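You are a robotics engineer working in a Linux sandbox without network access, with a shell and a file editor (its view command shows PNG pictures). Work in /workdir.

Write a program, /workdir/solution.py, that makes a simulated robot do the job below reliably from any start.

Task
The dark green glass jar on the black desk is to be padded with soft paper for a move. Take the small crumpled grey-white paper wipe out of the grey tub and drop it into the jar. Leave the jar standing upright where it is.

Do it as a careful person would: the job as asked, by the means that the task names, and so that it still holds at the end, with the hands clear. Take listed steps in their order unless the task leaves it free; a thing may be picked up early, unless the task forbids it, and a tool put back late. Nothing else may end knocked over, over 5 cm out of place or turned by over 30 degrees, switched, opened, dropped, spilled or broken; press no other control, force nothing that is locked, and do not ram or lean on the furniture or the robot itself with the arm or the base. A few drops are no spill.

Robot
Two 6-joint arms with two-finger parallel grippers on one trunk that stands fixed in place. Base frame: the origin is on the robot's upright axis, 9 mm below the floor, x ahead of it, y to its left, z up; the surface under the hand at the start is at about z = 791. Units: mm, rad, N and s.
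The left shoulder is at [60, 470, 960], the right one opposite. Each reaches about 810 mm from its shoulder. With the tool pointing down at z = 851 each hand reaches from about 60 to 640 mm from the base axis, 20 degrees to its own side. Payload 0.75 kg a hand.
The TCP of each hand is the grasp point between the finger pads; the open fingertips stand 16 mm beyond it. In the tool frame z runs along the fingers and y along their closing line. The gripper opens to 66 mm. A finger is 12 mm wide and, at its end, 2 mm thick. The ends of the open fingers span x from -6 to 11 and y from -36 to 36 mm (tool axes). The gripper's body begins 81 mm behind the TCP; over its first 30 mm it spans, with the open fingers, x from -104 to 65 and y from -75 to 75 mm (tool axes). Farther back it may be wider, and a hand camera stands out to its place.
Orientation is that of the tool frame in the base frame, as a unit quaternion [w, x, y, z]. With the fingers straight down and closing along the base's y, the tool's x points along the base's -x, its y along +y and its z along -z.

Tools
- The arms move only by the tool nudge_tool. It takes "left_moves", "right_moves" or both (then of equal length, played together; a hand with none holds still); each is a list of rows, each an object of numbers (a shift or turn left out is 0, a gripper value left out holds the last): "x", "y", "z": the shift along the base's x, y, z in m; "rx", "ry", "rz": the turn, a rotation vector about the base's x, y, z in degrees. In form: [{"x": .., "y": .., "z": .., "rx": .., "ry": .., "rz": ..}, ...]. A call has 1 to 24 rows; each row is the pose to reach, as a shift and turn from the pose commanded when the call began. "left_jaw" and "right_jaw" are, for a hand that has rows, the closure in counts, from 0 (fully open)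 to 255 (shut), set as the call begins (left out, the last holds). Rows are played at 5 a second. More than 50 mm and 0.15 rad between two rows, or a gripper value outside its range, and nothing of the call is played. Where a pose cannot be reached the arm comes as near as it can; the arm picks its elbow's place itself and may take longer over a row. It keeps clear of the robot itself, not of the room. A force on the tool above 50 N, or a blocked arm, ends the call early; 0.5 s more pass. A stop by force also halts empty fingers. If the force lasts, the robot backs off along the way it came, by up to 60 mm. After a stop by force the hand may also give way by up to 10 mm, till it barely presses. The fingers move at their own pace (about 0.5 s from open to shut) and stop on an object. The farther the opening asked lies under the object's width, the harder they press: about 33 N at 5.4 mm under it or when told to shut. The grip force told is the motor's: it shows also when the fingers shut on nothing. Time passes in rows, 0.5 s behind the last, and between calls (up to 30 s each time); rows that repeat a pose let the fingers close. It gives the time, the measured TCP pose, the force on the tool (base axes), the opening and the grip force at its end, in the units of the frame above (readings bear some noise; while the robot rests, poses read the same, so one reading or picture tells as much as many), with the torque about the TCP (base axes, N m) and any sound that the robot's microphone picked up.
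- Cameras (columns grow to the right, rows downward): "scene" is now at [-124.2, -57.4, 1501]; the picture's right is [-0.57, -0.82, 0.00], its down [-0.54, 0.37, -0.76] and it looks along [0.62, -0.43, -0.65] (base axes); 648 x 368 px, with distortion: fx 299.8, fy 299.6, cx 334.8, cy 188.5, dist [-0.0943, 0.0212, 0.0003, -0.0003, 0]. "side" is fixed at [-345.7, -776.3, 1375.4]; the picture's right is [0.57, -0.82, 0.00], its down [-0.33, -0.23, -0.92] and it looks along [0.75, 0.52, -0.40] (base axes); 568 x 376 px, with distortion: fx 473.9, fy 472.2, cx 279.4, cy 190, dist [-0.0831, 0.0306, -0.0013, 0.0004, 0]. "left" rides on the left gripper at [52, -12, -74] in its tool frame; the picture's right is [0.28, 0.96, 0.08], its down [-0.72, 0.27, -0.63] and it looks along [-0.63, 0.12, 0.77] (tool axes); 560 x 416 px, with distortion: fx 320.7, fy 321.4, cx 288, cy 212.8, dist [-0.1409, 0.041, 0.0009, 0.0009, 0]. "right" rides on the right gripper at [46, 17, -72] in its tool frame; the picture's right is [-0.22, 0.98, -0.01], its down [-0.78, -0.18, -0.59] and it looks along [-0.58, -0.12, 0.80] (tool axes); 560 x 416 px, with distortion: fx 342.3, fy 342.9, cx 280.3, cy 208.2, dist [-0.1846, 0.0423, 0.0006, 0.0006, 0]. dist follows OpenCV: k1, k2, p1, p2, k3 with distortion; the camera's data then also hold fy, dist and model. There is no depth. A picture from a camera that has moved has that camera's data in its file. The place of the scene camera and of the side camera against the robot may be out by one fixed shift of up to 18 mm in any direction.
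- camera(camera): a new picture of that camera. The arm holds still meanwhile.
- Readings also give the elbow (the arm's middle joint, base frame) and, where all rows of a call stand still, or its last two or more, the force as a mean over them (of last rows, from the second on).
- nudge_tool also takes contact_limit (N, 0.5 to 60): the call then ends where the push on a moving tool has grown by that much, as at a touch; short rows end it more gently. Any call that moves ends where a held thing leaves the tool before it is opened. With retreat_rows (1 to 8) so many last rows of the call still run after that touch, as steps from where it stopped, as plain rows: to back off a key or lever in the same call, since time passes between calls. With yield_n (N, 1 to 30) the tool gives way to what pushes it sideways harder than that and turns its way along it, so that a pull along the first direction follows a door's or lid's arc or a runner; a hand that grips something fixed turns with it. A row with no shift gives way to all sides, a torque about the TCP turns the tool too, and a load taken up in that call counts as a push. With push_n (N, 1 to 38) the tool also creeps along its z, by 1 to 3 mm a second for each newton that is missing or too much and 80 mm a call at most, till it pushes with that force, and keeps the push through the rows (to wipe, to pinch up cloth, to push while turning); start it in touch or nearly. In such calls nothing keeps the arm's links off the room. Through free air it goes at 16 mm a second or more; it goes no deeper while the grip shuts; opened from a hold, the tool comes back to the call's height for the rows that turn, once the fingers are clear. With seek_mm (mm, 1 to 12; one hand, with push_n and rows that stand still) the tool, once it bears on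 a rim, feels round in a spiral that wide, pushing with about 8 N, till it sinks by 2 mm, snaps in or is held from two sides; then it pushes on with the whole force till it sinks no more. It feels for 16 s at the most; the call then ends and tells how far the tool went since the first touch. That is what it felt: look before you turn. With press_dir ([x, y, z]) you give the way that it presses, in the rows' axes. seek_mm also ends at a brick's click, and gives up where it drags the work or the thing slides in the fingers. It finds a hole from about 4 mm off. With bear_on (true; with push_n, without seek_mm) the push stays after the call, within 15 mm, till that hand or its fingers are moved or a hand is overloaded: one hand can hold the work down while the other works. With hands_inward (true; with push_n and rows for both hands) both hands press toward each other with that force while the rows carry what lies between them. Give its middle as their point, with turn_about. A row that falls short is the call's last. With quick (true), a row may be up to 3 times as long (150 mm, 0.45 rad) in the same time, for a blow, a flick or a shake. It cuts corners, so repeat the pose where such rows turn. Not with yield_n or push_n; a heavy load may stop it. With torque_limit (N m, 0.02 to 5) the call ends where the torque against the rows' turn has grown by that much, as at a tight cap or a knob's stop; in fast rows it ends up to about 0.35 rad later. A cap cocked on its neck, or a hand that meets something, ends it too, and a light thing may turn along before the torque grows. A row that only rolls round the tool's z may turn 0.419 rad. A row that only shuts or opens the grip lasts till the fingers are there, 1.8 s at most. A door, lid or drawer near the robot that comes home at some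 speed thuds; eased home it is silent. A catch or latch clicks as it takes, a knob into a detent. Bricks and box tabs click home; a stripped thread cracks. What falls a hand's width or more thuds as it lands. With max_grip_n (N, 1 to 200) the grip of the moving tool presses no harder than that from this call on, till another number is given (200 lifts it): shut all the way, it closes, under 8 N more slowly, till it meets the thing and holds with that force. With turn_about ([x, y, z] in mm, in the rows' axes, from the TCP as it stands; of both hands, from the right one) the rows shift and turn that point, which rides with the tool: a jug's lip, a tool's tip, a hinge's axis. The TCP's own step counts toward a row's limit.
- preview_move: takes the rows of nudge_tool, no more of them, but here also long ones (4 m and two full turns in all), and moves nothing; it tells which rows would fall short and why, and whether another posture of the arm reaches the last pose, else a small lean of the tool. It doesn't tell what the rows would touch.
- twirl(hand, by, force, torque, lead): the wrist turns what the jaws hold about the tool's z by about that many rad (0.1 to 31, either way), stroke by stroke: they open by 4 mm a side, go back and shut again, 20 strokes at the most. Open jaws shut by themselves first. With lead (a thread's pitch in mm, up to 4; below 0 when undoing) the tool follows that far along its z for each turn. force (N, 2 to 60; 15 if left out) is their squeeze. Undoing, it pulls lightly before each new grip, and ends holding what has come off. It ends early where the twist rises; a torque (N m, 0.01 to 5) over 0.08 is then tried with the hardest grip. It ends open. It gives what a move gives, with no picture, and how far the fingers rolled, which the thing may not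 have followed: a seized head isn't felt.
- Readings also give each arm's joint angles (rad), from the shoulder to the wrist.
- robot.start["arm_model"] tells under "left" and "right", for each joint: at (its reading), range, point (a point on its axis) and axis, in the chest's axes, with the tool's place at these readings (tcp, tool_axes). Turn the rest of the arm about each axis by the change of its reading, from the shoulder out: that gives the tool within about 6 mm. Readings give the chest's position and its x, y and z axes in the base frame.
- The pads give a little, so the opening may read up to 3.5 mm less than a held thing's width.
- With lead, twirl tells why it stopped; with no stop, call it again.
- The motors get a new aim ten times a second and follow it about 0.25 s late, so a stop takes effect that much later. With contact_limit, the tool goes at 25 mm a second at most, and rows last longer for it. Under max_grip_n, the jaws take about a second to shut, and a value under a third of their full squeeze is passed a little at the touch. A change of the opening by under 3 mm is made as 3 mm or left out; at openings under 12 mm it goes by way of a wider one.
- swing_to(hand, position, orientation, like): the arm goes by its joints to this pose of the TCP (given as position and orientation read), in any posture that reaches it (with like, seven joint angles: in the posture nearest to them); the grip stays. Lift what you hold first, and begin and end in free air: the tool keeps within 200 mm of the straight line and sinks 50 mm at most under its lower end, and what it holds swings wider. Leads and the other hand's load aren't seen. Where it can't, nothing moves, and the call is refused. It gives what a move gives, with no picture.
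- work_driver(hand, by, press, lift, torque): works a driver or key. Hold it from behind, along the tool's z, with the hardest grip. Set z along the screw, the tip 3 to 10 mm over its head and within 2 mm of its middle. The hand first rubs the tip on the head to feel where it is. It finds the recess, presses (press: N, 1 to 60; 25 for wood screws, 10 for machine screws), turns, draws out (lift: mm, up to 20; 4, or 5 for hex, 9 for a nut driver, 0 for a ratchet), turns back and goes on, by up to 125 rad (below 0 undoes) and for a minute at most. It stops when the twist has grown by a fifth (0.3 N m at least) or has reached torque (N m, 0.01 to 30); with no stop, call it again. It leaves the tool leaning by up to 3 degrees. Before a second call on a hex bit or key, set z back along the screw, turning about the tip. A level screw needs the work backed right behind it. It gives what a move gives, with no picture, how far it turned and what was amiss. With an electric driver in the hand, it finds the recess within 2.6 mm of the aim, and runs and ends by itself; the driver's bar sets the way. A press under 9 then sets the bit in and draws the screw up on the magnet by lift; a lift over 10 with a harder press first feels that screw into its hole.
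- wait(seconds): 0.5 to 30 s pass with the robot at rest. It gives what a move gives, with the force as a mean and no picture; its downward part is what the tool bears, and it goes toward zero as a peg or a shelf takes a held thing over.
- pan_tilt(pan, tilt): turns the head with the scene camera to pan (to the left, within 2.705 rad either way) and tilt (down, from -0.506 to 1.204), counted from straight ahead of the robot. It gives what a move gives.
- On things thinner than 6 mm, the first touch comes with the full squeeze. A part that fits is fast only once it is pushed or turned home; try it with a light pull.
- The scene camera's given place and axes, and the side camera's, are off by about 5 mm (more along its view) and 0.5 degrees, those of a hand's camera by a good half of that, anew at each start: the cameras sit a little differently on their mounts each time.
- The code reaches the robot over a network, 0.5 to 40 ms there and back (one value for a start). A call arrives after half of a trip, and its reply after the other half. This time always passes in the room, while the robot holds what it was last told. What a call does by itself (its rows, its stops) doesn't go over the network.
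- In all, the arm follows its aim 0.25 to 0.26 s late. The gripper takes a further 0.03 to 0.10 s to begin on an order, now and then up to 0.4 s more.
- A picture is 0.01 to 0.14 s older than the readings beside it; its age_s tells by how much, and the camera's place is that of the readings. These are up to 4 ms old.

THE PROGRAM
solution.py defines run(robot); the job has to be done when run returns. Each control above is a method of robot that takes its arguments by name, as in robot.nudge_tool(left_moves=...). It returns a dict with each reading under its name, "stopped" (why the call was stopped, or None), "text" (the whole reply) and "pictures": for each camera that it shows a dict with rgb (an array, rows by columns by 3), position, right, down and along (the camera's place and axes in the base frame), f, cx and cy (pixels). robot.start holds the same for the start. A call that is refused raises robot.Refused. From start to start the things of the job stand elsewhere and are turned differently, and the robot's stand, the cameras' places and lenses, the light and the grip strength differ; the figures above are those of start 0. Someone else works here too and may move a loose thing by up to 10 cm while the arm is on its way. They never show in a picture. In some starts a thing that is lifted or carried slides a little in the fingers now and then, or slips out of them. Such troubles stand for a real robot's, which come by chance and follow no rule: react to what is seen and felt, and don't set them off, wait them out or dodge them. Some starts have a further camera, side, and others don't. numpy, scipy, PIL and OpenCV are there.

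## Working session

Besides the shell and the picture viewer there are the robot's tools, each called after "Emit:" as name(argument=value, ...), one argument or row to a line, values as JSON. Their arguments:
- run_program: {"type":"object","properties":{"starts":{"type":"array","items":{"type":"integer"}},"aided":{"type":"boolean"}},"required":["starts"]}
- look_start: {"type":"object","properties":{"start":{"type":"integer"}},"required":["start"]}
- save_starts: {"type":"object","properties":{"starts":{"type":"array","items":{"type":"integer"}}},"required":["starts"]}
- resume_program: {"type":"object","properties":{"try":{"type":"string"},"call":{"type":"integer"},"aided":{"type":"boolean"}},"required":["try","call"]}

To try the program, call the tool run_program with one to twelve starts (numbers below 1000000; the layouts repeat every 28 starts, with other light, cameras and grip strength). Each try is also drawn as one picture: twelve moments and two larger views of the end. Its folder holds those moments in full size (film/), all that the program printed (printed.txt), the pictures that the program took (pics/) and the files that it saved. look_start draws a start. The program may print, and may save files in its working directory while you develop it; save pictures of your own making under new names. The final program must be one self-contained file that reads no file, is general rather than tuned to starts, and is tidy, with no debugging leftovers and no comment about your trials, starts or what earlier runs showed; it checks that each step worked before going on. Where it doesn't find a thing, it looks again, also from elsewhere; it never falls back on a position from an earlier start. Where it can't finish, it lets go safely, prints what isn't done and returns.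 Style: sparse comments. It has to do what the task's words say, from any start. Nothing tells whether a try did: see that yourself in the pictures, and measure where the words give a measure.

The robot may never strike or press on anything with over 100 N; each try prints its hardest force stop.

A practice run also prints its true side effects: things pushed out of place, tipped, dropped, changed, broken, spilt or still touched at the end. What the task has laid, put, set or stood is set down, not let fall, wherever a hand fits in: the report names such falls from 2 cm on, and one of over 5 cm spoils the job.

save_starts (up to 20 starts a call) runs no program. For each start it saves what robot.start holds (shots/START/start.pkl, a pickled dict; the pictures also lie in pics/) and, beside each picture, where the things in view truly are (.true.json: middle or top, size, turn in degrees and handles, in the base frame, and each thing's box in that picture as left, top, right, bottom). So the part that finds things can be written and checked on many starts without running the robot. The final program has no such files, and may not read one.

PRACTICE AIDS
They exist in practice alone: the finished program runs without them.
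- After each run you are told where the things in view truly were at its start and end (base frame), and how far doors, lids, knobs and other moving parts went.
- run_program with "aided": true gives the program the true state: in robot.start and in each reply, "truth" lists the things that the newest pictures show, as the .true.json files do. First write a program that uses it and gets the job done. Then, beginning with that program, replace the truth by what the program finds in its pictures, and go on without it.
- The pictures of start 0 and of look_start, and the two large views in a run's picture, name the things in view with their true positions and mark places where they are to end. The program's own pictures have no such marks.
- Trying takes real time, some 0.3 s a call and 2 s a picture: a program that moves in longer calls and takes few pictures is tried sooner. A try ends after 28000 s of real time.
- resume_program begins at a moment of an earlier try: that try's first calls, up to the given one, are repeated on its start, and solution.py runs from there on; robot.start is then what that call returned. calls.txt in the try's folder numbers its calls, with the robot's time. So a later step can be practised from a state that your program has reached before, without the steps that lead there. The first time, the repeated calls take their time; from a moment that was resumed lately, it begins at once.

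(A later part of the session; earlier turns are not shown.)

```bash
cd /workdir && cat src/task.py
```

```text
# ---------------------------------------------------------------- the workplace

class Overview:
    """The head's picture of the desk, pieced together from where no arm was in the way."""

    def __init__(self, robot, arms):
        self.robot, self.arms = robot, arms
        self.view = self.miss = None
        self.shift = np.zeros(3)
        self.head, self.screen = self.find_monitor()
        self.bearing = heading_of(self.screen - self.head)
        robot.pan_tilt(pan=float(self.bearing) + 0.1, tilt=0.72)

    def find_monitor(self):
        view = View(self.robot.start["pictures"]["scene"])
        for pan in (0.0, 0.9, -0.9, 1.8, -1.8, 0.0):
            middle = find_screen_middle(view)
            if middle is not None:
                return view.origin, view.origin + 1050 * view.rays(middle)
            self.robot.pan_tilt(pan=pan, tilt=0.6)
            view = take_picture(self.robot, "scene")
        raise Trouble("the desk is not in sight")

    def passes(self, rays):
        return np.min([arm.miss(self.view.origin, rays, arm.position, arm.axes) for arm in self.arms], axis=0)

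    def refresh(self):
        old, self.view = self.view, take_picture(self.robot, "scene")
        self.view.origin += self.shift
        miss = np.minimum(self.passes(self.view.rays(self.view.pixels())), 30)
        if old is not None:
            shared, keep = np.minimum(miss, self.miss) > 0, self.miss > miss
            gain = np.median((self.view.rgb[shared] + 1) / (old.rgb[shared] + 1), axis=0)
            self.view.rgb[keep] = np.minimum(gain * old.rgb[keep], 255)
            miss = np.maximum(miss, self.miss)
        self.miss = miss

    def refresh_if_open(self, point):
        is_open = self.passes(unit(point - self.view.origin)) > 30
        if is_open:
            self.refresh()
        return is_open

    def renew(self, blocks):
        """Take the picture anew, drawing in the arms that hide parts of the desk."""
        self.view = None
        self.refresh()
        aside, down, _ = np.radians(lattice(np.arange(-24, 49, 3), np.arange(20, 63, 3), [0])).T
        rays = tool_axes(self.bearing + aside, np.pi / 2 - down)[:, :, 2]
        unseen = self.passes(rays) < 15
        in_front = [arm for arm in self.arms if np.cos(heading_of(arm.position - self.head) - self.bearing) > 0.64]
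        for _ in range(2):
            moved = False
            for arm in in_front:
                now = arm.miss(self.view.origin, rays, arm.position, arm.axes) < 15
                stands = arm.stands(self.screen)
                hides = np.array([arm.miss(self.view.origin, rays, *stand) < 15 for stand in stands])
                best = np.argmin(hides @ (unseen + 0.1))
                if np.mean(unseen & now & ~hides[best]) > 0.015:
                    arm.move(*stands[best], step=40.0, blocks=blocks)
                    moved = True
            if moved:
                self.refresh()
                unseen &= self.passes(rays) < 15

    def anchor(self, wipe):
        """Shift the head's camera sideways to see the wipe where the hand has found it; tell whether it does."""
        view = self.view
        offsets = wipe - view.onto(view.pixels(), wipe[2])
        likeness = wipe_likeness(view, wipe) * (np.linalg.norm(offsets + self.shift, axis=-1) < 55)
        if likeness.max() < 0.45:
            return False
        column, row = peak(likeness)
        self.shift += offsets[row, column]
        view.origin += offsets[row, column]
        return True


class Desk:
    """Where things stand, as the overview shows it. Lengths in the desk's own frame grow with its scale."""

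    def __init__(self, view):
        self.view = view
        corners = find_screen_edge(view)
        if corners is None:
            raise Trouble("the desk is not in sight")
        self.scale = min(np.arange(0.8, 1.2, 0.002), key=lambda scale: abs(
            apart(*view.onto(corners, FLOOR + scale * (DESK_HEIGHT + SCREEN_RISE))) - scale * SCREEN_WIDTH))
        self.z = FLOOR + self.scale * DESK_HEIGHT
        self.wipe_z = self.z + self.scale * WIPE_RISE
        left, right = view.onto(corners, self.z + self.scale * SCREEN_RISE)
        self.inward = heading_of(np.cross(left - right, UP))
        self.corner = at_height(left, self.z)
        self.frame = self.scale * np.array([level(self.inward), unit(left - right), UP])
        self.jar_radius = self.scale * JAR_RADIUS
        foot = self.find_vessel(jar_likeness(view), self.jar_radius)
        if foot is None:
            raise Trouble("the jar is not in sight")
        self.jar_top = self.z + JAR_HEIGHT * self.jar_radius
        self.mouth = at_height(foot, self.jar_top)
        self.glass = self.find_vessel(glass_likeness(view), self.scale * GLASS_RADIUS)
        self.tub, fit = find_tub(view, self.grid(6, margin=100), self.inward)
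        if fit < 0.75:
            raise Trouble("the tub is not in sight")
        self.tub_middle = self.tub.mean(0)

    def place(self, points):
        return self.corner + points @ self.frame

    def grid(self, step, margin=0):
        return self.place(lattice(*(np.arange(low + margin, high - margin, step) for low, high in DESK_TOP), [0]))

    def covers(self, points):
        local = ((points - self.corner) @ np.linalg.inv(self.frame))[..., :2]
        return np.all((local > DESK_TOP[:, 0]) & (local < DESK_TOP[:, 1]), axis=-1)

    def find_vessel(self, likeness, radius):
        foot, score = find_upright(self.view, likeness, self.grid(5), radius, JAR_HEIGHT * radius)
        return foot if score > 0.4 else None

    def wipe_spots(self, earlier=None):
        """Likely places of the wipe, best first; what is new since the earlier picture counts more."""
        view = self.view
        places = view.onto(view.pixels(), self.wipe_z)
        score = wipe_likeness(view, self.place(np.r_[DESK_TOP.mean(1), 0]))
        if earlier is not None:
            change = view.shade() - earlier.shade()
            change = blur(np.abs(blur(change, 1.0) - blur(change, 12.0)), 3.0)
            score = score + 0.6 * ramp(change, 0.04, 0.2)
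        score = score * self.covers(places)
        spots = []
        while len(spots) < 3 and score.max() > 0.5:
            column, row = peak(score)
            spots.append(places[row, column])
            score[np.linalg.norm(places - spots[-1], axis=-1) < 60] = 0
        return spots

    def blocks(self, with_jar=True):
        found = [Block(self.place(np.r_[a, 0]), self.place(np.r_[b, 0]), self.scale * radius,
                       self.z + self.scale * top, self.z + self.scale * bottom)
                 for a, b, radius, top, bottom in FURNITURE]
        found += [Block(corner, self.tub[i - 1], 2, corner[2]) for i, corner in enumerate(self.tub)]
        if self.glass is not None:
            radius = self.scale * GLASS_RADIUS
            found.append(Block(self.glass, self.glass, radius, self.z + JAR_HEIGHT * radius + 5))
        if with_jar:
            found.append(Block(self.mouth, self.mouth, self.jar_radius, self.mouth[2]))
        return found


class WipeTrack:
    """The wipe as one hand's camera has seen it so far."""

    def __init__(self, arm, guess, radius, squeezed):
        self.arm, self.middle = arm, guess
        self.expected = np.array([*guess, radius])
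        self.doubt = np.array([6.0, 2.5] if squeezed else [7.0, 1.0])  # of its height and its radius
        self.sightings = []

    def look(self, reach):
        """Take in one more picture; tell whether it shows the wipe and agrees with the others."""
        view = self.arm.look()
        patch = find_wipe(view, self.middle, reach, least=0.35 if self.sightings else 0.53)
        if patch is None:
            return False
        if self.sightings and not view.shows(patch):
            return True
        rays = view.rays(patch)
        ray = unit(rays.mean(0))
        size = np.sqrt(2 * np.mean(np.sum((rays - ray) ** 2, 1)))
        self.sightings.append(Sighting(self.arm.position, view, ray, size))
        self.middle, misfit = triangulate(self.sightings, self.expected, self.doubt)
        return misfit < 6

    def confirm(self, reach):
        if not self.look(reach):
            raise Trouble("the wipe is no longer where it was")


# ---------------------------------------------------------------- the job

class Job:
    def __init__(self, robot):
        readings = dict(robot.start)
        self.robot = robot
        self.arms = [Arm(robot, side, readings) for side in SIDES]
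        self.overview = self.desk = self.arm = self.failed_arm = None
        self.first_view = self.left_at = self.rest_z = None
        self.agreed = True

    def attempt(self):
        """One go at the job from wherever things are now; tell whether it is done."""
        spots = self.survey()
        jar = self.desk.mouth
        self.arm, idle = sorted(self.arms, key=lambda arm: (arm is self.failed_arm, apart(arm.shoulder, jar)))
        hands_on = apart(self.arm.shoulder, jar) > apart(idle.shoulder, jar) + 40
        self.stand_aside(idle, spots[0])
        track = self.search(spots)
        if track is None:
            if self.left_at is None or hands_on or not self.open_over_jar():
                raise Lost("the wipe is not in sight")
            return True
        in_tub = self.left_at is None or apart(track.middle, self.desk.tub_middle) < 125
        if in_tub:
            self.align_desk(track.middle)
        self.pick(track, headroom=2 if in_tub else 5)
        if hands_on:
            self.failed_arm = None
            self.open_in_tub(self.arms)
            return False
        if not self.open_over_jar():
            raise Trouble("the wipe is not seen in the jar")
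        return True

    def survey(self):
        """Look the desk over with the head; give the places where the hand should look for the wipe."""
        self.overview = self.overview or Overview(self.robot, self.arms)
        self.overview.renew(self.desk.blocks() if self.desk else ())
        self.desk = Desk(self.overview.view)
        spots = self.desk.wipe_spots(self.first_view)
        self.first_view = self.first_view or self.overview.view
        tub, jar = self.desk.tub_middle, self.desk.mouth
        front = tub - 80 * level(self.desk.inward)
        if self.left_at is None:
            inside = [spot for spot in spots if apart(spot, tub) < 200]
            spots = [*inside[:1], tub, front, *(spot for spot in spots if apart(spot, tub) >= 200)]
        else:
            spots = [*spots[:1], self.left_at, tub, (tub + jar) / 2, *spots[1:], front]
        return [at_height(spot, self.rest_z or self.desk.wipe_z) for spot in spots]

    def stand_aside(self, arm, wipe):
        def room(position):
            return min(apart(position, wipe), apart(position, self.desk.mouth))

        stand = max(arm.stands(self.overview.screen), key=lambda stand: min(room(stand[0]), 460))
        if room(arm.position) < min(room(stand[0]), 460) - 30:
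            arm.move(*stand, step=40.0, blocks=self.desk.blocks())

    def search(self, spots):
        self.arm.let_go()
        track = self.inspect(spots[0])
        for spot in spots[1:]:
            with suppress(OutOfReach):
                track = track or self.inspect(spot)
        return track

    def inspect(self, spot):
        """Look at a place from three sides; give the wipe's track if it lies there."""
        arm, blocks = self.arm, self.desk.blocks()
        track = WipeTrack(arm, spot, self.desk.scale * WIPE_RADIUS, squeezed=self.rest_z is not None)
        outward = 40 if arm.side == "left" else -40
        refreshed = False
        for height, aside, reach in ((210, 0, 170), (155, outward, 70), (130, -outward, 50)):
            arm.move(*arm.pose_to_see(track.middle, height, aside, blocks), blocks=blocks)
            if not track.look(reach):
                return None
            refreshed = refreshed or self.overview.refresh_if_open(track.middle)
        return track if len(track.sightings) > 1 else None

    def align_desk(self, wipe):
        """Bring what the head has seen in line with the hand; where the two disagree, look the desk over anew."""
        agreed_before, self.agreed = self.agreed, self.overview.anchor(at_height(wipe, self.desk.wipe_z))
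        if agreed_before and not self.agreed:
            raise Trouble("things have been moved")
        self.desk = Desk(self.overview.view)

    def pick(self, track, headroom):
        arm, blocks = self.arm, self.desk.blocks()
        plan = plan_pinch(arm, track.middle, blocks)
        if not plan.works:
            raise OutOfReach(f"the {arm.side} hand cannot get at the wipe")
        if plan.gap < FULL_GAP:
            arm.set_gap(plan.gap)
        entry = plan.position + 100 * way_out(plan.axes)
        lookout = entry - plan.axes[:, 2] * [70, 70, 0]
        is_free = arm.clearance(lookout, plan.axes, plan.gap, blocks) > 12
        arm.move(lookout if is_free else entry, plan.axes, blocks=blocks)
        track.confirm(45)
        if apart(arm.position, entry) > 20:
            arm.move(entry, plan.axes, step=15.0)
        hover = plan.position + 26 * way_out(plan.axes) + min(plan.clearance / 2, 8) * plan.axes[:, 0]
        arm.move(hover, plan.axes, step=12.0)
        track.confirm(35)
        pinch = pinch_position(track.middle, arm.axes)
        aside = (pinch - arm.position) @ arm.axes[:, 1]
        if abs(aside) > 6:
            arm.move(arm.position + aside * arm.axes[:, 1], step=8.0)
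        arm.settle(pinch)
        track.confirm(25)
        arm.settle(pinch_position(track.middle, arm.axes))
        arm.touch_down(headroom)
        self.left_at, self.rest_z = track.middle, self.rest_z or track.middle[2]
        arm.set_gap(HOLD_GAP)
        arm.loaded = True
        arm.check_hold()
        pinched = arm.look()
        arm.rise(self.desk.jar_top + 60)
        if (self.held_middle([pinched, arm.look()]) - HELD)[0] > 8:
            raise Trouble("the fingers have caught only the wipe's edge")

    def held_middle(self, views):
        """The pinched wipe's middle in the tool frame, from pictures of which the last is just taken."""
        arm = self.arm
        outward = unit(np.cross([0, 1, 0], HELD - arm.camera))
        edge, score = find_held_edge(views, arm.position + arm.axes @ HELD, arm.axes @ outward, arm.axes[:, 1])
        beyond = edge - 0.9 * self.desk.scale * WIPE_RADIUS
        return HELD + (score > 0.45) * np.clip(0.6 * beyond, -7, 15) * outward

    def open_in_tub(self, arms):
        """Lay what the fingers may hold where all of these arms can get at it."""
        arm, desk, blocks = self.arm, self.desk, self.desk.blocks()
        shares = np.linspace(0.2, 0.8, 7)
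        sides = np.array([desk.tub[1] - desk.tub[0], desk.tub[3] - desk.tub[0], UP])
        spots = at_height(desk.tub[0], self.rest_z) + lattice(shares, shares, [0]) @ sides
        spot = min(spots, key=lambda spot: sum(plan_pinch(one, spot, blocks).cost for one in arms))
        plan = plan_pinch(arm, spot + 3 * UP, blocks)
        if not plan.works:
            raise Trouble("there is no room to lay the wipe down")
        arm.move(plan.position + 110 * way_out(plan.axes), plan.axes, blocks=blocks)
        arm.move(plan.position + 28 * way_out(plan.axes), step=15.0)
        if arm.loaded:
            self.left_at = spot
            arm.settle(plan.position)
        arm.let_go(HALF_GAP)
        arm.rise(desk.jar_top + 60)

    def open_over_jar(self):
        """Drop what the fingers may hold into the jar; tell whether the wipe then lies in it."""
        arm, desk = self.arm, self.desk
        try:
            self.go_over_jar()
            self.left_at, sureness = desk.mouth, 0.6
        except Slipped:
            if apart(arm.position, desk.mouth) > apart(arm.position, desk.tub_middle):
                raise
            # So near the jar it may have fallen in, or it may still hang loosely in the fingers.
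            self.left_at, sureness = arm.position, 0.8
            arm.rise(desk.jar_top + 70)
            self.go_over_jar()
        over = arm.position
        arm.let_go(HALF_GAP)
        arm.let_go()
        inside = self.sees_wipe_in_jar(sureness)
        arm.move(before(over, desk.inward, 10, 30), step=10.0)
        inside = inside or self.sees_wipe_in_jar(sureness)
        if arm.feels_wipe():
            raise Trouble("the wipe clings to a finger")
        arm.move(before(over, desk.inward, 130, 70), step=20.0)
        return inside

    def go_over_jar(self):
        arm, desk = self.arm, self.desk
        for _ in range(4):
            planned = desk.mouth
            plan = plan_release(arm, planned, desk.inward, desk.blocks(with_jar=False))
            if not plan.works:
                raise Trouble("the hand cannot get over the jar")
            height = (plan.position + plan.axes @ HELD - planned)[2]
            arm.move(before(plan.position, desk.inward), plan.axes, blocks=desk.blocks())
            views = self.look_for_jar(plan)
            if apart(planned, desk.mouth) < 40 and self.centre_over_jar(self.held_middle(views[-2:]), height):
                return
            arm.rise(desk.jar_top + 70)
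        raise Trouble("the jar does not stay in sight")

    def past_wipe(self, view):
        view = copy(view)
        view.hide(self.arm.position + self.arm.axes @ HELD + WIPE_RADIUS * ring(16) @ view.axes)
        return view

    def sight_jar(self, view, reach):
        """Take the jar's place from the hand's picture if enough of it shows; give how well it fits."""
        desk = self.desk
        guess = at_height(desk.mouth, desk.jar_top)
        mouth, fit, shown = fit_jar(self.past_wipe(view), guess, desk.jar_radius, reach)
        if fit > 0.45 and fit * shown > 0.12:
            desk.mouth = mouth
        return fit, shown

    def look_for_jar(self, plan):
        """Look where the jar should stand, then round that place; give the pictures taken."""
        arm, desk = self.arm, self.desk
        span = np.arange(-150, 151, 15)
        lookouts = plan.position + lattice(span, span, [55])
        axes = np.tile(plan.axes, (len(lookouts), 1, 1))
        barred = np.maximum(35 - arm.clearance(lookouts, axes, arm.gap, desk.blocks()), 0) / 20
        barred += 10 * (arm.reserve(lookouts, axes) < 0)
        views = [arm.look()]
        for guess in desk.mouth + np.vstack([np.zeros(3), 80 * ring(5)]):
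            view, steps = self.past_wipe(views[-1]), lookouts - arm.position
            outlines, _ = jar_outline(view, guess - steps, 1.25 * desk.jar_radius)
            shown = np.isfinite(view.sample(view.shade(), outlines)).mean(1)
            arm.move(lookouts[np.argmax(shown - barred - np.linalg.norm(steps, axis=1) / 1000)], step=20.0)
            views.append(arm.look())
            fit, shown = self.sight_jar(views[-1], 135)
            if fit > 0.45 and fit * shown > 0.2:
                return views
        raise Trouble("the jar is not in sight")

    def centre_over_jar(self, held, height):
        arm, desk = self.arm, self.desk

        def goal():
            return desk.mouth + height * UP - arm.axes @ held

        for back, up in ((35, 35), (15, 15), (0, 0), (0, 0), (0, 0)):
            arm.move(before(goal(), desk.inward, back, up), step=8.0 + back / 5)
            fit, shown = self.sight_jar(arm.look(), 20 + back)
            if fit < 0.25 and (shown > 0.2 or back == 0):
                return False
            if arm.is_at(goal()):
                return True
        return apart(goal(), arm.position) < 8

    def sees_wipe_in_jar(self, sureness):
        return lies_in_jar(self.arm.look(), self.desk.mouth, self.desk.jar_radius) > sureness

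    def recover(self, trouble):
        """Get the hand free and empty."""
        arm = self.arm
        if arm is None:
            return
        if isinstance(trouble, (OutOfReach, Lost)):
            self.failed_arm = arm
        if isinstance(trouble, Slipped):
            self.left_at = arm.position
        for _ in range(3):
            with suppress(Trouble, self.robot.Refused):
                arm.rise(self.desk.jar_top + 60)
                if arm.shut:
                    self.open_in_tub([arm])
                return


def run(robot):
    job, troubles = Job(robot), []
    while len(troubles) < ATTEMPTS and sum(isinstance(trouble, Lost) for trouble in troubles) < SEARCHES:
        try:
            if job.attempt():
                print("The wipe is in the jar.")
                return
        except (Trouble, robot.Refused) as trouble:
            troubles.append(trouble)
            job.recover(trouble)
    print(f"Not done: the wipe has not been put into the jar ({troubles[-1]}).")
```

```bash
cd /workdir && cat src/core.py
```

```text
"""Take the crumpled wipe out of the tub and drop it into the green jar."""
from contextlib import suppress
from copy import copy
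from dataclasses import dataclass

import cv2
import numpy as np
from scipy import ndimage
from scipy.optimize import least_squares
from scipy.spatial.transform import Rotation, Slerp

UP = np.array([0.0, 0.0, 1.0])
SIDES = ("left", "right")
ATTEMPTS = 8
SEARCHES = 3

# Usual sizes in mm; the workplace's own scale is measured at each run.
FLOOR = 9.0
DESK_HEIGHT = 750.0
SCREEN_WIDTH = 624.0
SCREEN_RISE = 139.0
WIPE_RADIUS = 21.8
WIPE_RISE = 14.7
WIPE_FLATNESS = 0.72
JAR_RADIUS = 35.0
GLASS_RADIUS = 38.0
JAR_HEIGHT = 3.53  # in radii
TUB_SHAPE = np.array([0.87, 1.0, 0.3])  # depth, width and height, in widths

# Counted inward and to the left from the screen's lower left corner.
DESK_TOP = np.array([[-440, 125], [-620, 250]])
FURNITURE = (  # from, to, radius, top, bottom
    ((20, 9), (20, -650), 15, 540, 0),  # monitor
    ((-102, 258), (193, 258), 30, 470, 0),  # rack beside the desk
    ((-102, 258), (-102, 750), 30, 470, 285),
    ((-302, 289), (193, 289), 30, 150, 0))

HELD = np.array([3.0, 0.0, 14.0])  # the held wipe's middle in the tool frame
FULL_GAP = 66.0
HALF_GAP = 48.0
SHUT_GAP = 22.0
HOLD_GAP = 11.0
TIGHT_GAP = 5.0
MAX_ROWS = 24
MAX_STRIDE = 49.0
MAX_TURN = 0.145
JOINT_SLACK = np.array([0.003, 0.019, 0.009])  # friction play of waist, shoulder and elbow


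class Trouble(Exception):
    """A step did not work."""


class Slipped(Trouble):
    pass


class OutOfReach(Trouble):
    pass


class Lost(Trouble):
    pass


# ---------------------------------------------------------------- geometry

def unit(v):
    return v / np.linalg.norm(v, axis=-1, keepdims=True)


def level(heading):
    return np.array([np.cos(heading), np.sin(heading), 0.0])


def ring(count):
    return np.array([level(angle) for angle in np.linspace(0, 2 * np.pi, count, endpoint=False)])


def heading_of(v):
    return np.arctan2(v[1], v[0])


def at_height(point, z):
    return np.array([point[0], point[1], z], float)


def apart(a, b):
    return float(np.hypot(a[0] - b[0], a[1] - b[1]))


def tool_axes(heading, lean, roll=0.0):
    """Fingers down, then leaned forward along the heading and rolled about themselves."""
    angles = np.stack(np.broadcast_arrays(heading, np.pi - lean, roll), -1)
    return Rotation.from_euler("ZYZ", angles).as_matrix()


def way_out(axes):
    return unit(UP - axes[:, 2])


@dataclass
class Block:
    """An upright obstacle: all within `radius` of the stretch a-b, from `bottom` to `top`."""
    a: np.ndarray
    b: np.ndarray
    radius: float
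    top: float
    bottom: float = 0.0

    def distance(self, points):
        run = (self.b - self.a)[:2]
        offset = points[..., :2] - self.a[:2]
        share = np.clip(offset @ run / max(run @ run, 1e-6), 0, 1)
        aside = np.linalg.norm(offset - share[..., None] * run, axis=-1) - self.radius
        above = np.maximum(points[..., 2] - self.top, self.bottom - points[..., 2])
        outside = np.hypot(np.maximum(aside, 0), np.maximum(above, 0))
        return outside + np.minimum(np.maximum(aside, above), 0)


def lattice(xs, ys, zs):
    return np.stack(np.meshgrid(xs, ys, zs), -1).reshape(-1, 3).astype(float)


def finger_points(gap, side, depths):
    slices = []
    for z in depths:
        back = (16 - z) / 76
        xs = np.linspace(-6 - 34 * back, 11 + 5 * back, 3)
        slices.append(lattice(xs, side * (gap / 2 + np.array([0, 3 + 35 * back])), [z]))
    return np.vstack(slices)


def halve_long_steps(positions, axes):
    turns = Rotation.from_matrix(axes)
    strides, angles = np.linalg.norm(np.diff(positions, axis=0), axis=1), (turns[1:] * turns[:-1].inv()).magnitude()
    long, order = np.flatnonzero((strides > MAX_STRIDE) | (angles > MAX_TURN)), np.arange(len(axes))
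    return (np.insert(positions, long + 1, (positions[long] + positions[long + 1]) / 2, axis=0),
            Slerp(order, turns)(np.sort(np.r_[order, long + 0.5])).as_matrix())


def forearm_axes(posture):
    turn, rise, bend = np.moveaxis(posture, -1, 0)
    return tool_axes(turn, np.pi / 2 + rise - bend)


# ---------------------------------------------------------------- arms

class Arm:
    def __init__(self, robot, side, readings):
        self.robot, self.side, self.readings = robot, side, readings
        model = robot.start["arm_model"][side]
        joints = np.array(model["point"])
        self.shoulder = joints[1] + robot.start["chest position"]
        upper = joints[3] - joints[1]
        self.upper = np.linalg.norm(upper)
        self.fore = np.linalg.norm(joints[5] - joints[3])
        self.hand = np.linalg.norm(model["tcp"] - joints[5])
        outward = level(heading_of(joints[5] - joints[1]))
        self.lowest = np.arctan2(upper[2], upper @ outward) + model["at"][1] - model["range"][1][1]
        lens = robot.start["pictures"][side]
        self.camera = (lens["position"] - self.position) @ self.axes
        self.camera_axes = np.array([lens["right"], lens["down"], lens["along"]]) @ self.axes
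        self.slack = np.zeros(3)
        self.loaded = False

    @property
    def position(self):
        return np.array(self.readings[self.side + "_position"], float)

    @property
    def axes(self):
        w, x, y, z = self.readings[self.side + "_orientation"]
        return Rotation.from_quat([x, y, z, w]).as_matrix()

    @property
    def gap(self):
        return self.readings[self.side + "_opening"]

    @property
    def shut(self):
        return self.gap < SHUT_GAP

    @property
    def squeezes(self):
        return self.readings[self.side + "_grip_force"] > 0.45

    def look(self):
        view = take_picture(self.robot, self.side)
        for side in (-1, 1):
            view.hide(self.position + finger_points(self.gap, side, [16, -10, -35, -50]) @ self.axes.T)
        return view

    def heading_to(self, point):
        return heading_of(point - self.shoulder)

    def posture(self, position, axes):
        """Waist turn, upper arm elevation and elbow bend for tool poses."""
        wrist = position - self.hand * axes[..., 2] - self.shoulder
        span = np.linalg.norm(wrist, axis=-1)
        cosine = (span ** 2 - self.upper ** 2 - self.fore ** 2) / (2 * self.upper * self.fore)
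        bend = np.arccos(np.clip(cosine, -1, 1))
        rise = np.arctan2(self.fore * np.sin(bend), self.upper + self.fore * np.cos(bend))
        turn = np.arctan2(wrist[..., 1], wrist[..., 0])
        return np.stack([turn, np.arcsin(wrist[..., 2] / span) + rise, bend], -1)

    def elbow_and_wrist(self, posture):
        elbow = self.shoulder + self.upper * tool_axes(posture[..., 0], np.pi / 2 + posture[..., 1])[..., 2]
        return elbow, elbow + self.fore * forearm_axes(posture)[..., 2]

    def wrist_angles(self, position, axes):
        hand = np.swapaxes(forearm_axes(self.posture(position, axes)), -1, -2) @ axes
        return np.arccos(np.clip(hand[..., 2, 2], -1, 1)), np.arctan2(hand[..., 2, 1], -hand[..., 2, 0])

    def reserve(self, position, axes):
        """Joint travel left at tool poses, in rad; below zero they are out of reach."""
        _, rise, bend = np.moveaxis(self.posture(position, axes), -1, 0)
        pitch, roll = self.wrist_angles(position, axes)
        return np.minimum.reduce([rise - self.lowest - 0.03, (bend - 0.46) / 2, 2.75 - bend,
                                  (pitch - 0.15) / 2, (3.0 - np.abs(roll)) / 3])

    def outline(self, gap):
        """Points on the gripper, between its fingers and, if it is shut, on the wipe, in the tool frame."""
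        depths = np.linspace(16, -60, 6)
        return np.vstack([
            HELD + (gap < SHUT_GAP) * WIPE_RADIUS * unit(lattice([-1, 0, 1], [-1, 0, 1], [0.5])),
            finger_points(gap, -1, depths), finger_points(gap, 1, depths),
            lattice([2], np.linspace(-0.45, 0.45, 15) * gap, [16]),
            lattice([-38, -8, 22], np.linspace(-75, 75, 7), [-76, -96]),
            lattice([-104, -80, -56], [-24, 0, 24], [-85, -125]),
            self.camera + lattice([-9, 9], [-9, 9], [-18, 0]) @ self.camera_axes,
            np.linspace(self.camera, [25, self.camera[1], -105], 4)])

    def clearance(self, position, axes, gap, blocks):
        """Least distance of gripper, wrist and forearm from the blocks at tool poses."""
        gripper = position[..., None, :] + self.outline(gap) @ np.swapaxes(axes, -1, -2)
        elbow, wrist = self.elbow_and_wrist(self.posture(position, axes))
        neck = np.linspace(wrist + 70 * axes[..., 2], wrist, 3, axis=-2)
        points = np.concatenate([gripper, neck, np.linspace(wrist, elbow, 8, axis=-2)], axis=-2)
        girth = np.r_[np.zeros(gripper.shape[-2]), 38, 44, 55, np.full(8, 42)]
        sureness = np.clip(2.2 - np.linalg.norm(points - position[..., None, :], axis=-1) / 100, 1, 2)
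        return np.min([((block.distance(points) - girth) * sureness).min(-1) for block in blocks], axis=0)

    def miss(self, origin, rays, position, axes):
        """By how much the rays pass the arm at a tool pose."""
        elbow, wrist = self.elbow_and_wrist(self.posture(position, axes))
        hand = position + np.array([[0, 0, -5], [0, 0, -60], [-25, 0, -110]]) @ axes.T
        balls = np.vstack([np.linspace(self.shoulder, elbow, 7), np.linspace(elbow, wrist, 7), hand]) - origin
        along = np.maximum(rays @ balls.T, 0)
        radii = np.r_[np.full(7, 42), np.full(7, 52), 42, 75, 85]
        return (np.sqrt(np.maximum(np.sum(balls ** 2, 1) - along ** 2, 0)) - radii).min(-1)

    def stands(self, toward):
        """Drawn-in poses, more or less facing the given point."""
        headings = self.heading_to(toward) + np.radians(np.arange(-50, 36, 17))
        return [(self.shoulder + 200 * level(heading) + 140 * UP, tool_axes(heading, 0.0)) for heading in headings]

    def pose_to_see(self, target, height, aside, blocks):
        """The most upright free pose, at least so high over the target, that shows it past the fingertips."""
        axes = tool_axes(self.heading_to(target), np.arange(0.05, 0.8, 0.02))
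        sight = axes @ ([0.0, 0.0, 30.0] - self.camera)
        lens = axes @ self.camera
        for raised in range(0, 121, 20):
            positions = target - lens + sight * (height + raised + lens[:, 2:]) / sight[:, 2:] + aside * axes[..., 1]
            reserve = np.minimum(self.reserve(positions, axes), 0.07)
            reserve[self.clearance(positions, axes, FULL_GAP, blocks) < 40] = -1
            if reserve.max() > 0:
                return positions[np.argmax(reserve)], axes[np.argmax(reserve)]
        raise OutOfReach(f"the {self.side} hand cannot get a view of the wipe")

    def path(self, position, axes, step, bulge):
        """Poses from the present one to the goal, rolling the way round that the wrist allows."""
        start, start_axes = self.position, self.axes
        tip = Rotation.align_vectors(axes[:, 2], start_axes[:, 2])[0]
        roll = Rotation.from_matrix((tip.as_matrix() @ start_axes).T @ axes).as_rotvec()[2]
        length = np.linalg.norm(position - start) + 2.5 * np.linalg.norm(bulge)
        paths = []
        for twist in (roll, roll - np.copysign(2 * np.pi, roll)):
            count = int(np.ceil(max(length / step, np.hypot(tip.magnitude() / 0.08, twist / 0.14), 1)))
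            share = np.linspace(0, 1, count + 1)[:, None]
            turned = Rotation.from_rotvec(share * tip.as_rotvec()).as_matrix() @ start_axes
            paths.append((start + share * (position - start) + np.sin(np.pi * share) * bulge,
                          turned @ Rotation.from_rotvec(share * twist * UP).as_matrix()))
        return min(paths, key=lambda path: abs(np.unwrap(self.wrist_angles(*path)[1])[-1]))

    def detour(self, position, axes, blocks):
        """How far the way to a pose should bulge to keep off the blocks."""
        positions, turned = self.path(position, axes, 30.0, np.zeros(3))
        arch = np.sin(np.linspace(0, np.pi, len(positions)))[:, None]

        def risk(bulge):
            way = positions + arch * bulge
            near = np.maximum(40 - self.clearance(way, turned, self.gap, blocks), 0)
            short = np.maximum(-self.reserve(way, turned), 0)
            return np.mean(near ** 2) + 1e4 * np.mean(short) + 0.3 * np.linalg.norm(bulge)

        offsets = [-110, -50, 0, 50, 110]
        return min(lattice(offsets, offsets, [0, 60]), key=risk)

    def play(self, positions, axes):
        """Send poses as rows, counted from the first of them; tell whether all were played."""
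        for first in range(0, len(positions) - 1, MAX_ROWS):
            part = slice(first + 1, first + 1 + MAX_ROWS)
            shifts = (positions[part] - positions[first]) / 1000
            turns = Rotation.from_matrix(axes[part] @ axes[first].T).as_rotvec(degrees=True)
            rows = [dict(zip(("x", "y", "z", "rx", "ry", "rz"), row)) for row in np.c_[shifts, turns].tolist()]
            self.readings.update(self.robot.nudge_tool(**{self.side + "_moves": rows}))
            stopped = self.readings["stopped"]
            if stopped and "left the tool" not in stopped:
                raise Trouble(f"the {self.side} arm was {stopped}")
            self.check_hold()
            if stopped:
                return False
        return True

    def move(self, position, axes=None, step=30.0, blocks=()):
        """Go to a pose, taking up the play of joints that reverse."""
        axes = self.axes if axes is None else axes
        for _ in range(8):
            bulge = self.detour(position, axes, blocks) if blocks else np.zeros(3)
            positions, turned = self.path(position, axes, step, bulge)
            postures = self.posture(positions, turned)
            slack, self.slack = [self.slack], np.zeros(3)
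            for change in np.diff(postures, axis=0):
                slack.append(np.clip(slack[-1] + 3 * change, -JOINT_SLACK, JOINT_SLACK))
            tilted = forearm_axes(postures + slack) @ np.swapaxes(forearm_axes(postures), -1, -2) @ turned
            aims = self.elbow_and_wrist(postures + slack)[1] + self.hand * tilted[..., 2]
            aims += positions - self.elbow_and_wrist(postures)[1] - self.hand * turned[..., 2]
            if self.play(*halve_long_steps(aims, tilted)):
                behind = postures[-1] - self.posture(self.position, self.axes)
                self.slack = np.clip(slack[-1] + behind, -JOINT_SLACK, JOINT_SLACK)
                return
        raise Trouble(f"the {self.side} arm keeps being stopped")

    def is_at(self, position):
        return np.linalg.norm((position - self.position) * [1, 1, 0.6]) < 3.2

    def settle(self, position):
        for _ in range(4):
            if not self.is_at(position):
                self.move(position, step=8.0)

    def nod(self, angle):
        """Raise the whole arm about the shoulder; give the share of that way which the hand makes."""
        start, axes = self.position, self.axes
        turn = Rotation.from_rotvec(angle * np.cross(level(self.posture(start, axes)[0]), UP))
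        aim = self.shoulder + turn.apply(start - self.shoulder)
        self.play(np.array([start, aim]), np.array([axes, turn.as_matrix() @ axes]))
        return (self.position - start)[2] / (aim - start)[2]

    def touch_down(self, headroom, step=0.006):
        """Feel for the ground just under the fingertips, then come that far clear of it."""
        lowest = self.position[2] - 26
        patience = 4 + 1.3 * (self.slack + JOINT_SLACK)[1] // step
        while patience > 0 and self.position[2] > lowest:
            patience = 3 if self.nod(-step) > 0.35 else patience - 1
        ground = self.position[2]
        for _ in range(20):
            if self.position[2] < ground + headroom:
                self.nod(step)
        self.slack[1] = JOINT_SLACK[1]

    def rise(self, z):
        """Draw the hand back and up to that height."""
        if self.position[2] < z - 10:
            self.move(self.position + 20 * UP, step=10.0)
        if self.position[2] < z - 10:
            self.move(self.position + min(z - self.position[2], 80) * way_out(self.axes), step=15.0)
        if self.position[2] < z - 25:
            self.move(at_height(self.position - 50 * level(self.heading_to(self.position)), z), step=20.0)

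    def set_gap(self, gap, rows=4):
        closure = int(round(255 * (1 - gap / FULL_GAP)))
        order = {self.side + "_moves": [{"z": 0.0}] * rows, self.side + "_jaw": closure}
        self.readings.update(self.robot.nudge_tool(**order))

    def feels_wipe(self):
        self.set_gap(TIGHT_GAP)
        self.loaded = self.squeezes
        return self.loaded

    def check_hold(self):
        if self.loaded and not self.squeezes and not self.feels_wipe():
            raise Slipped("the wipe is not in the fingers")

    def let_go(self, gap=FULL_GAP):
        self.loaded = False
        for _ in range(3):
            if self.gap < gap - 3:
                self.set_gap(gap)


@dataclass
class Plan:
    position: np.ndarray
    axes: np.ndarray
    gap: float
    clearance: float
    cost: float

    @property
    def works(self):
        return self.clearance > 4 and np.isfinite(self.cost)


def cheapest(arm, positions, axes, gap, blocks, cost, wanted):
    reserve = arm.reserve(positions, axes)
    clearance = np.full(len(axes), -100.0)
    usable = reserve > 0
    if usable.any():
        clearance[usable] = arm.clearance(positions[usable], axes[usable], gap, blocks)
    cost = cost + 3 * np.maximum(1 - clearance / wanted, 0) ** 2 + 5 * np.maximum(0.07 - reserve, 0)
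    cost = np.where(usable, cost + 10 * (clearance <= 4), np.inf)
    best = np.argmin(cost)
    return Plan(positions[best], axes[best], gap, clearance[best], cost[best])


def pinch_position(wipe, axes):
    """The TCP that has the wipe between the pads and the fingertips level with its middle."""
    position = wipe - axes @ [2.5, 0.0, 6.0]
    tips = lattice([-6, 11], [-30, 30], [16]) @ np.swapaxes(axes, -1, -2)
    position[..., 2] = wipe[2] - tips[..., 2].min(-1)
    return position


def plan_pinch(arm, wipe, blocks):
    swing, lean, roll = np.radians(np.vstack([
        lattice(np.arange(-60, 61, 10), np.arange(5, 56, 2.5), [0]),
        lattice(np.arange(-150, 181, 30), [0, 8, 16], np.arange(-165, 181, 15))])).T
    twist = np.abs((swing - roll + np.pi) % (2 * np.pi) - np.pi)
    axes = tool_axes(arm.heading_to(wipe) + swing, lean, roll)
    cost = 0.8 * np.abs(lean - 0.17) + 0.4 * twist + 3 * np.abs(axes[:, 2, 1]) + 20 * (twist > 2.0)
    positions = pinch_position(wipe, axes)
    plans = [cheapest(arm, positions, axes, gap, blocks, cost + extra, 22)
             for gap, extra in ((FULL_GAP, 0.0), (HALF_GAP, 0.3))]
    return min(plans, key=lambda plan: plan.cost)


def plan_release(arm, mouth, inward, blocks):
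    """A pose that holds the wipe over the jar's mouth, rolled over so that the camera looks in."""
    grid = lattice(np.arange(-48, 49, 4), np.arange(24, 61, 3), [-24, -12, 0, 12, 24])
    swing, lean, roll = np.radians(grid).T
    axes = tool_axes(inward + swing, lean, np.pi + roll)
    cost = 0.4 * np.abs(swing) + 1.2 * np.abs(lean - 0.63) + 1.2 * np.abs(roll)
    plans = []
    for height, extra in ((24, 0.0), (32, 0.3), (42, 0.7)):
        positions = mouth + height * UP - axes @ HELD
        entries = before(positions, inward)
        unwinds = np.abs(arm.wrist_angles(positions, axes)[1] - arm.wrist_angles(entries, axes)[1]) > 2
        barred = np.where(unwinds | (arm.reserve(entries, axes) < 0), np.inf, 0)
        plans.append(cheapest(arm, positions, axes, FULL_GAP, blocks, cost + extra + barred, 35))
    return min(plans, key=lambda plan: plan.cost)


def before(position, inward, back=110, up=55):
    return position - back * level(inward) + up * UP
```

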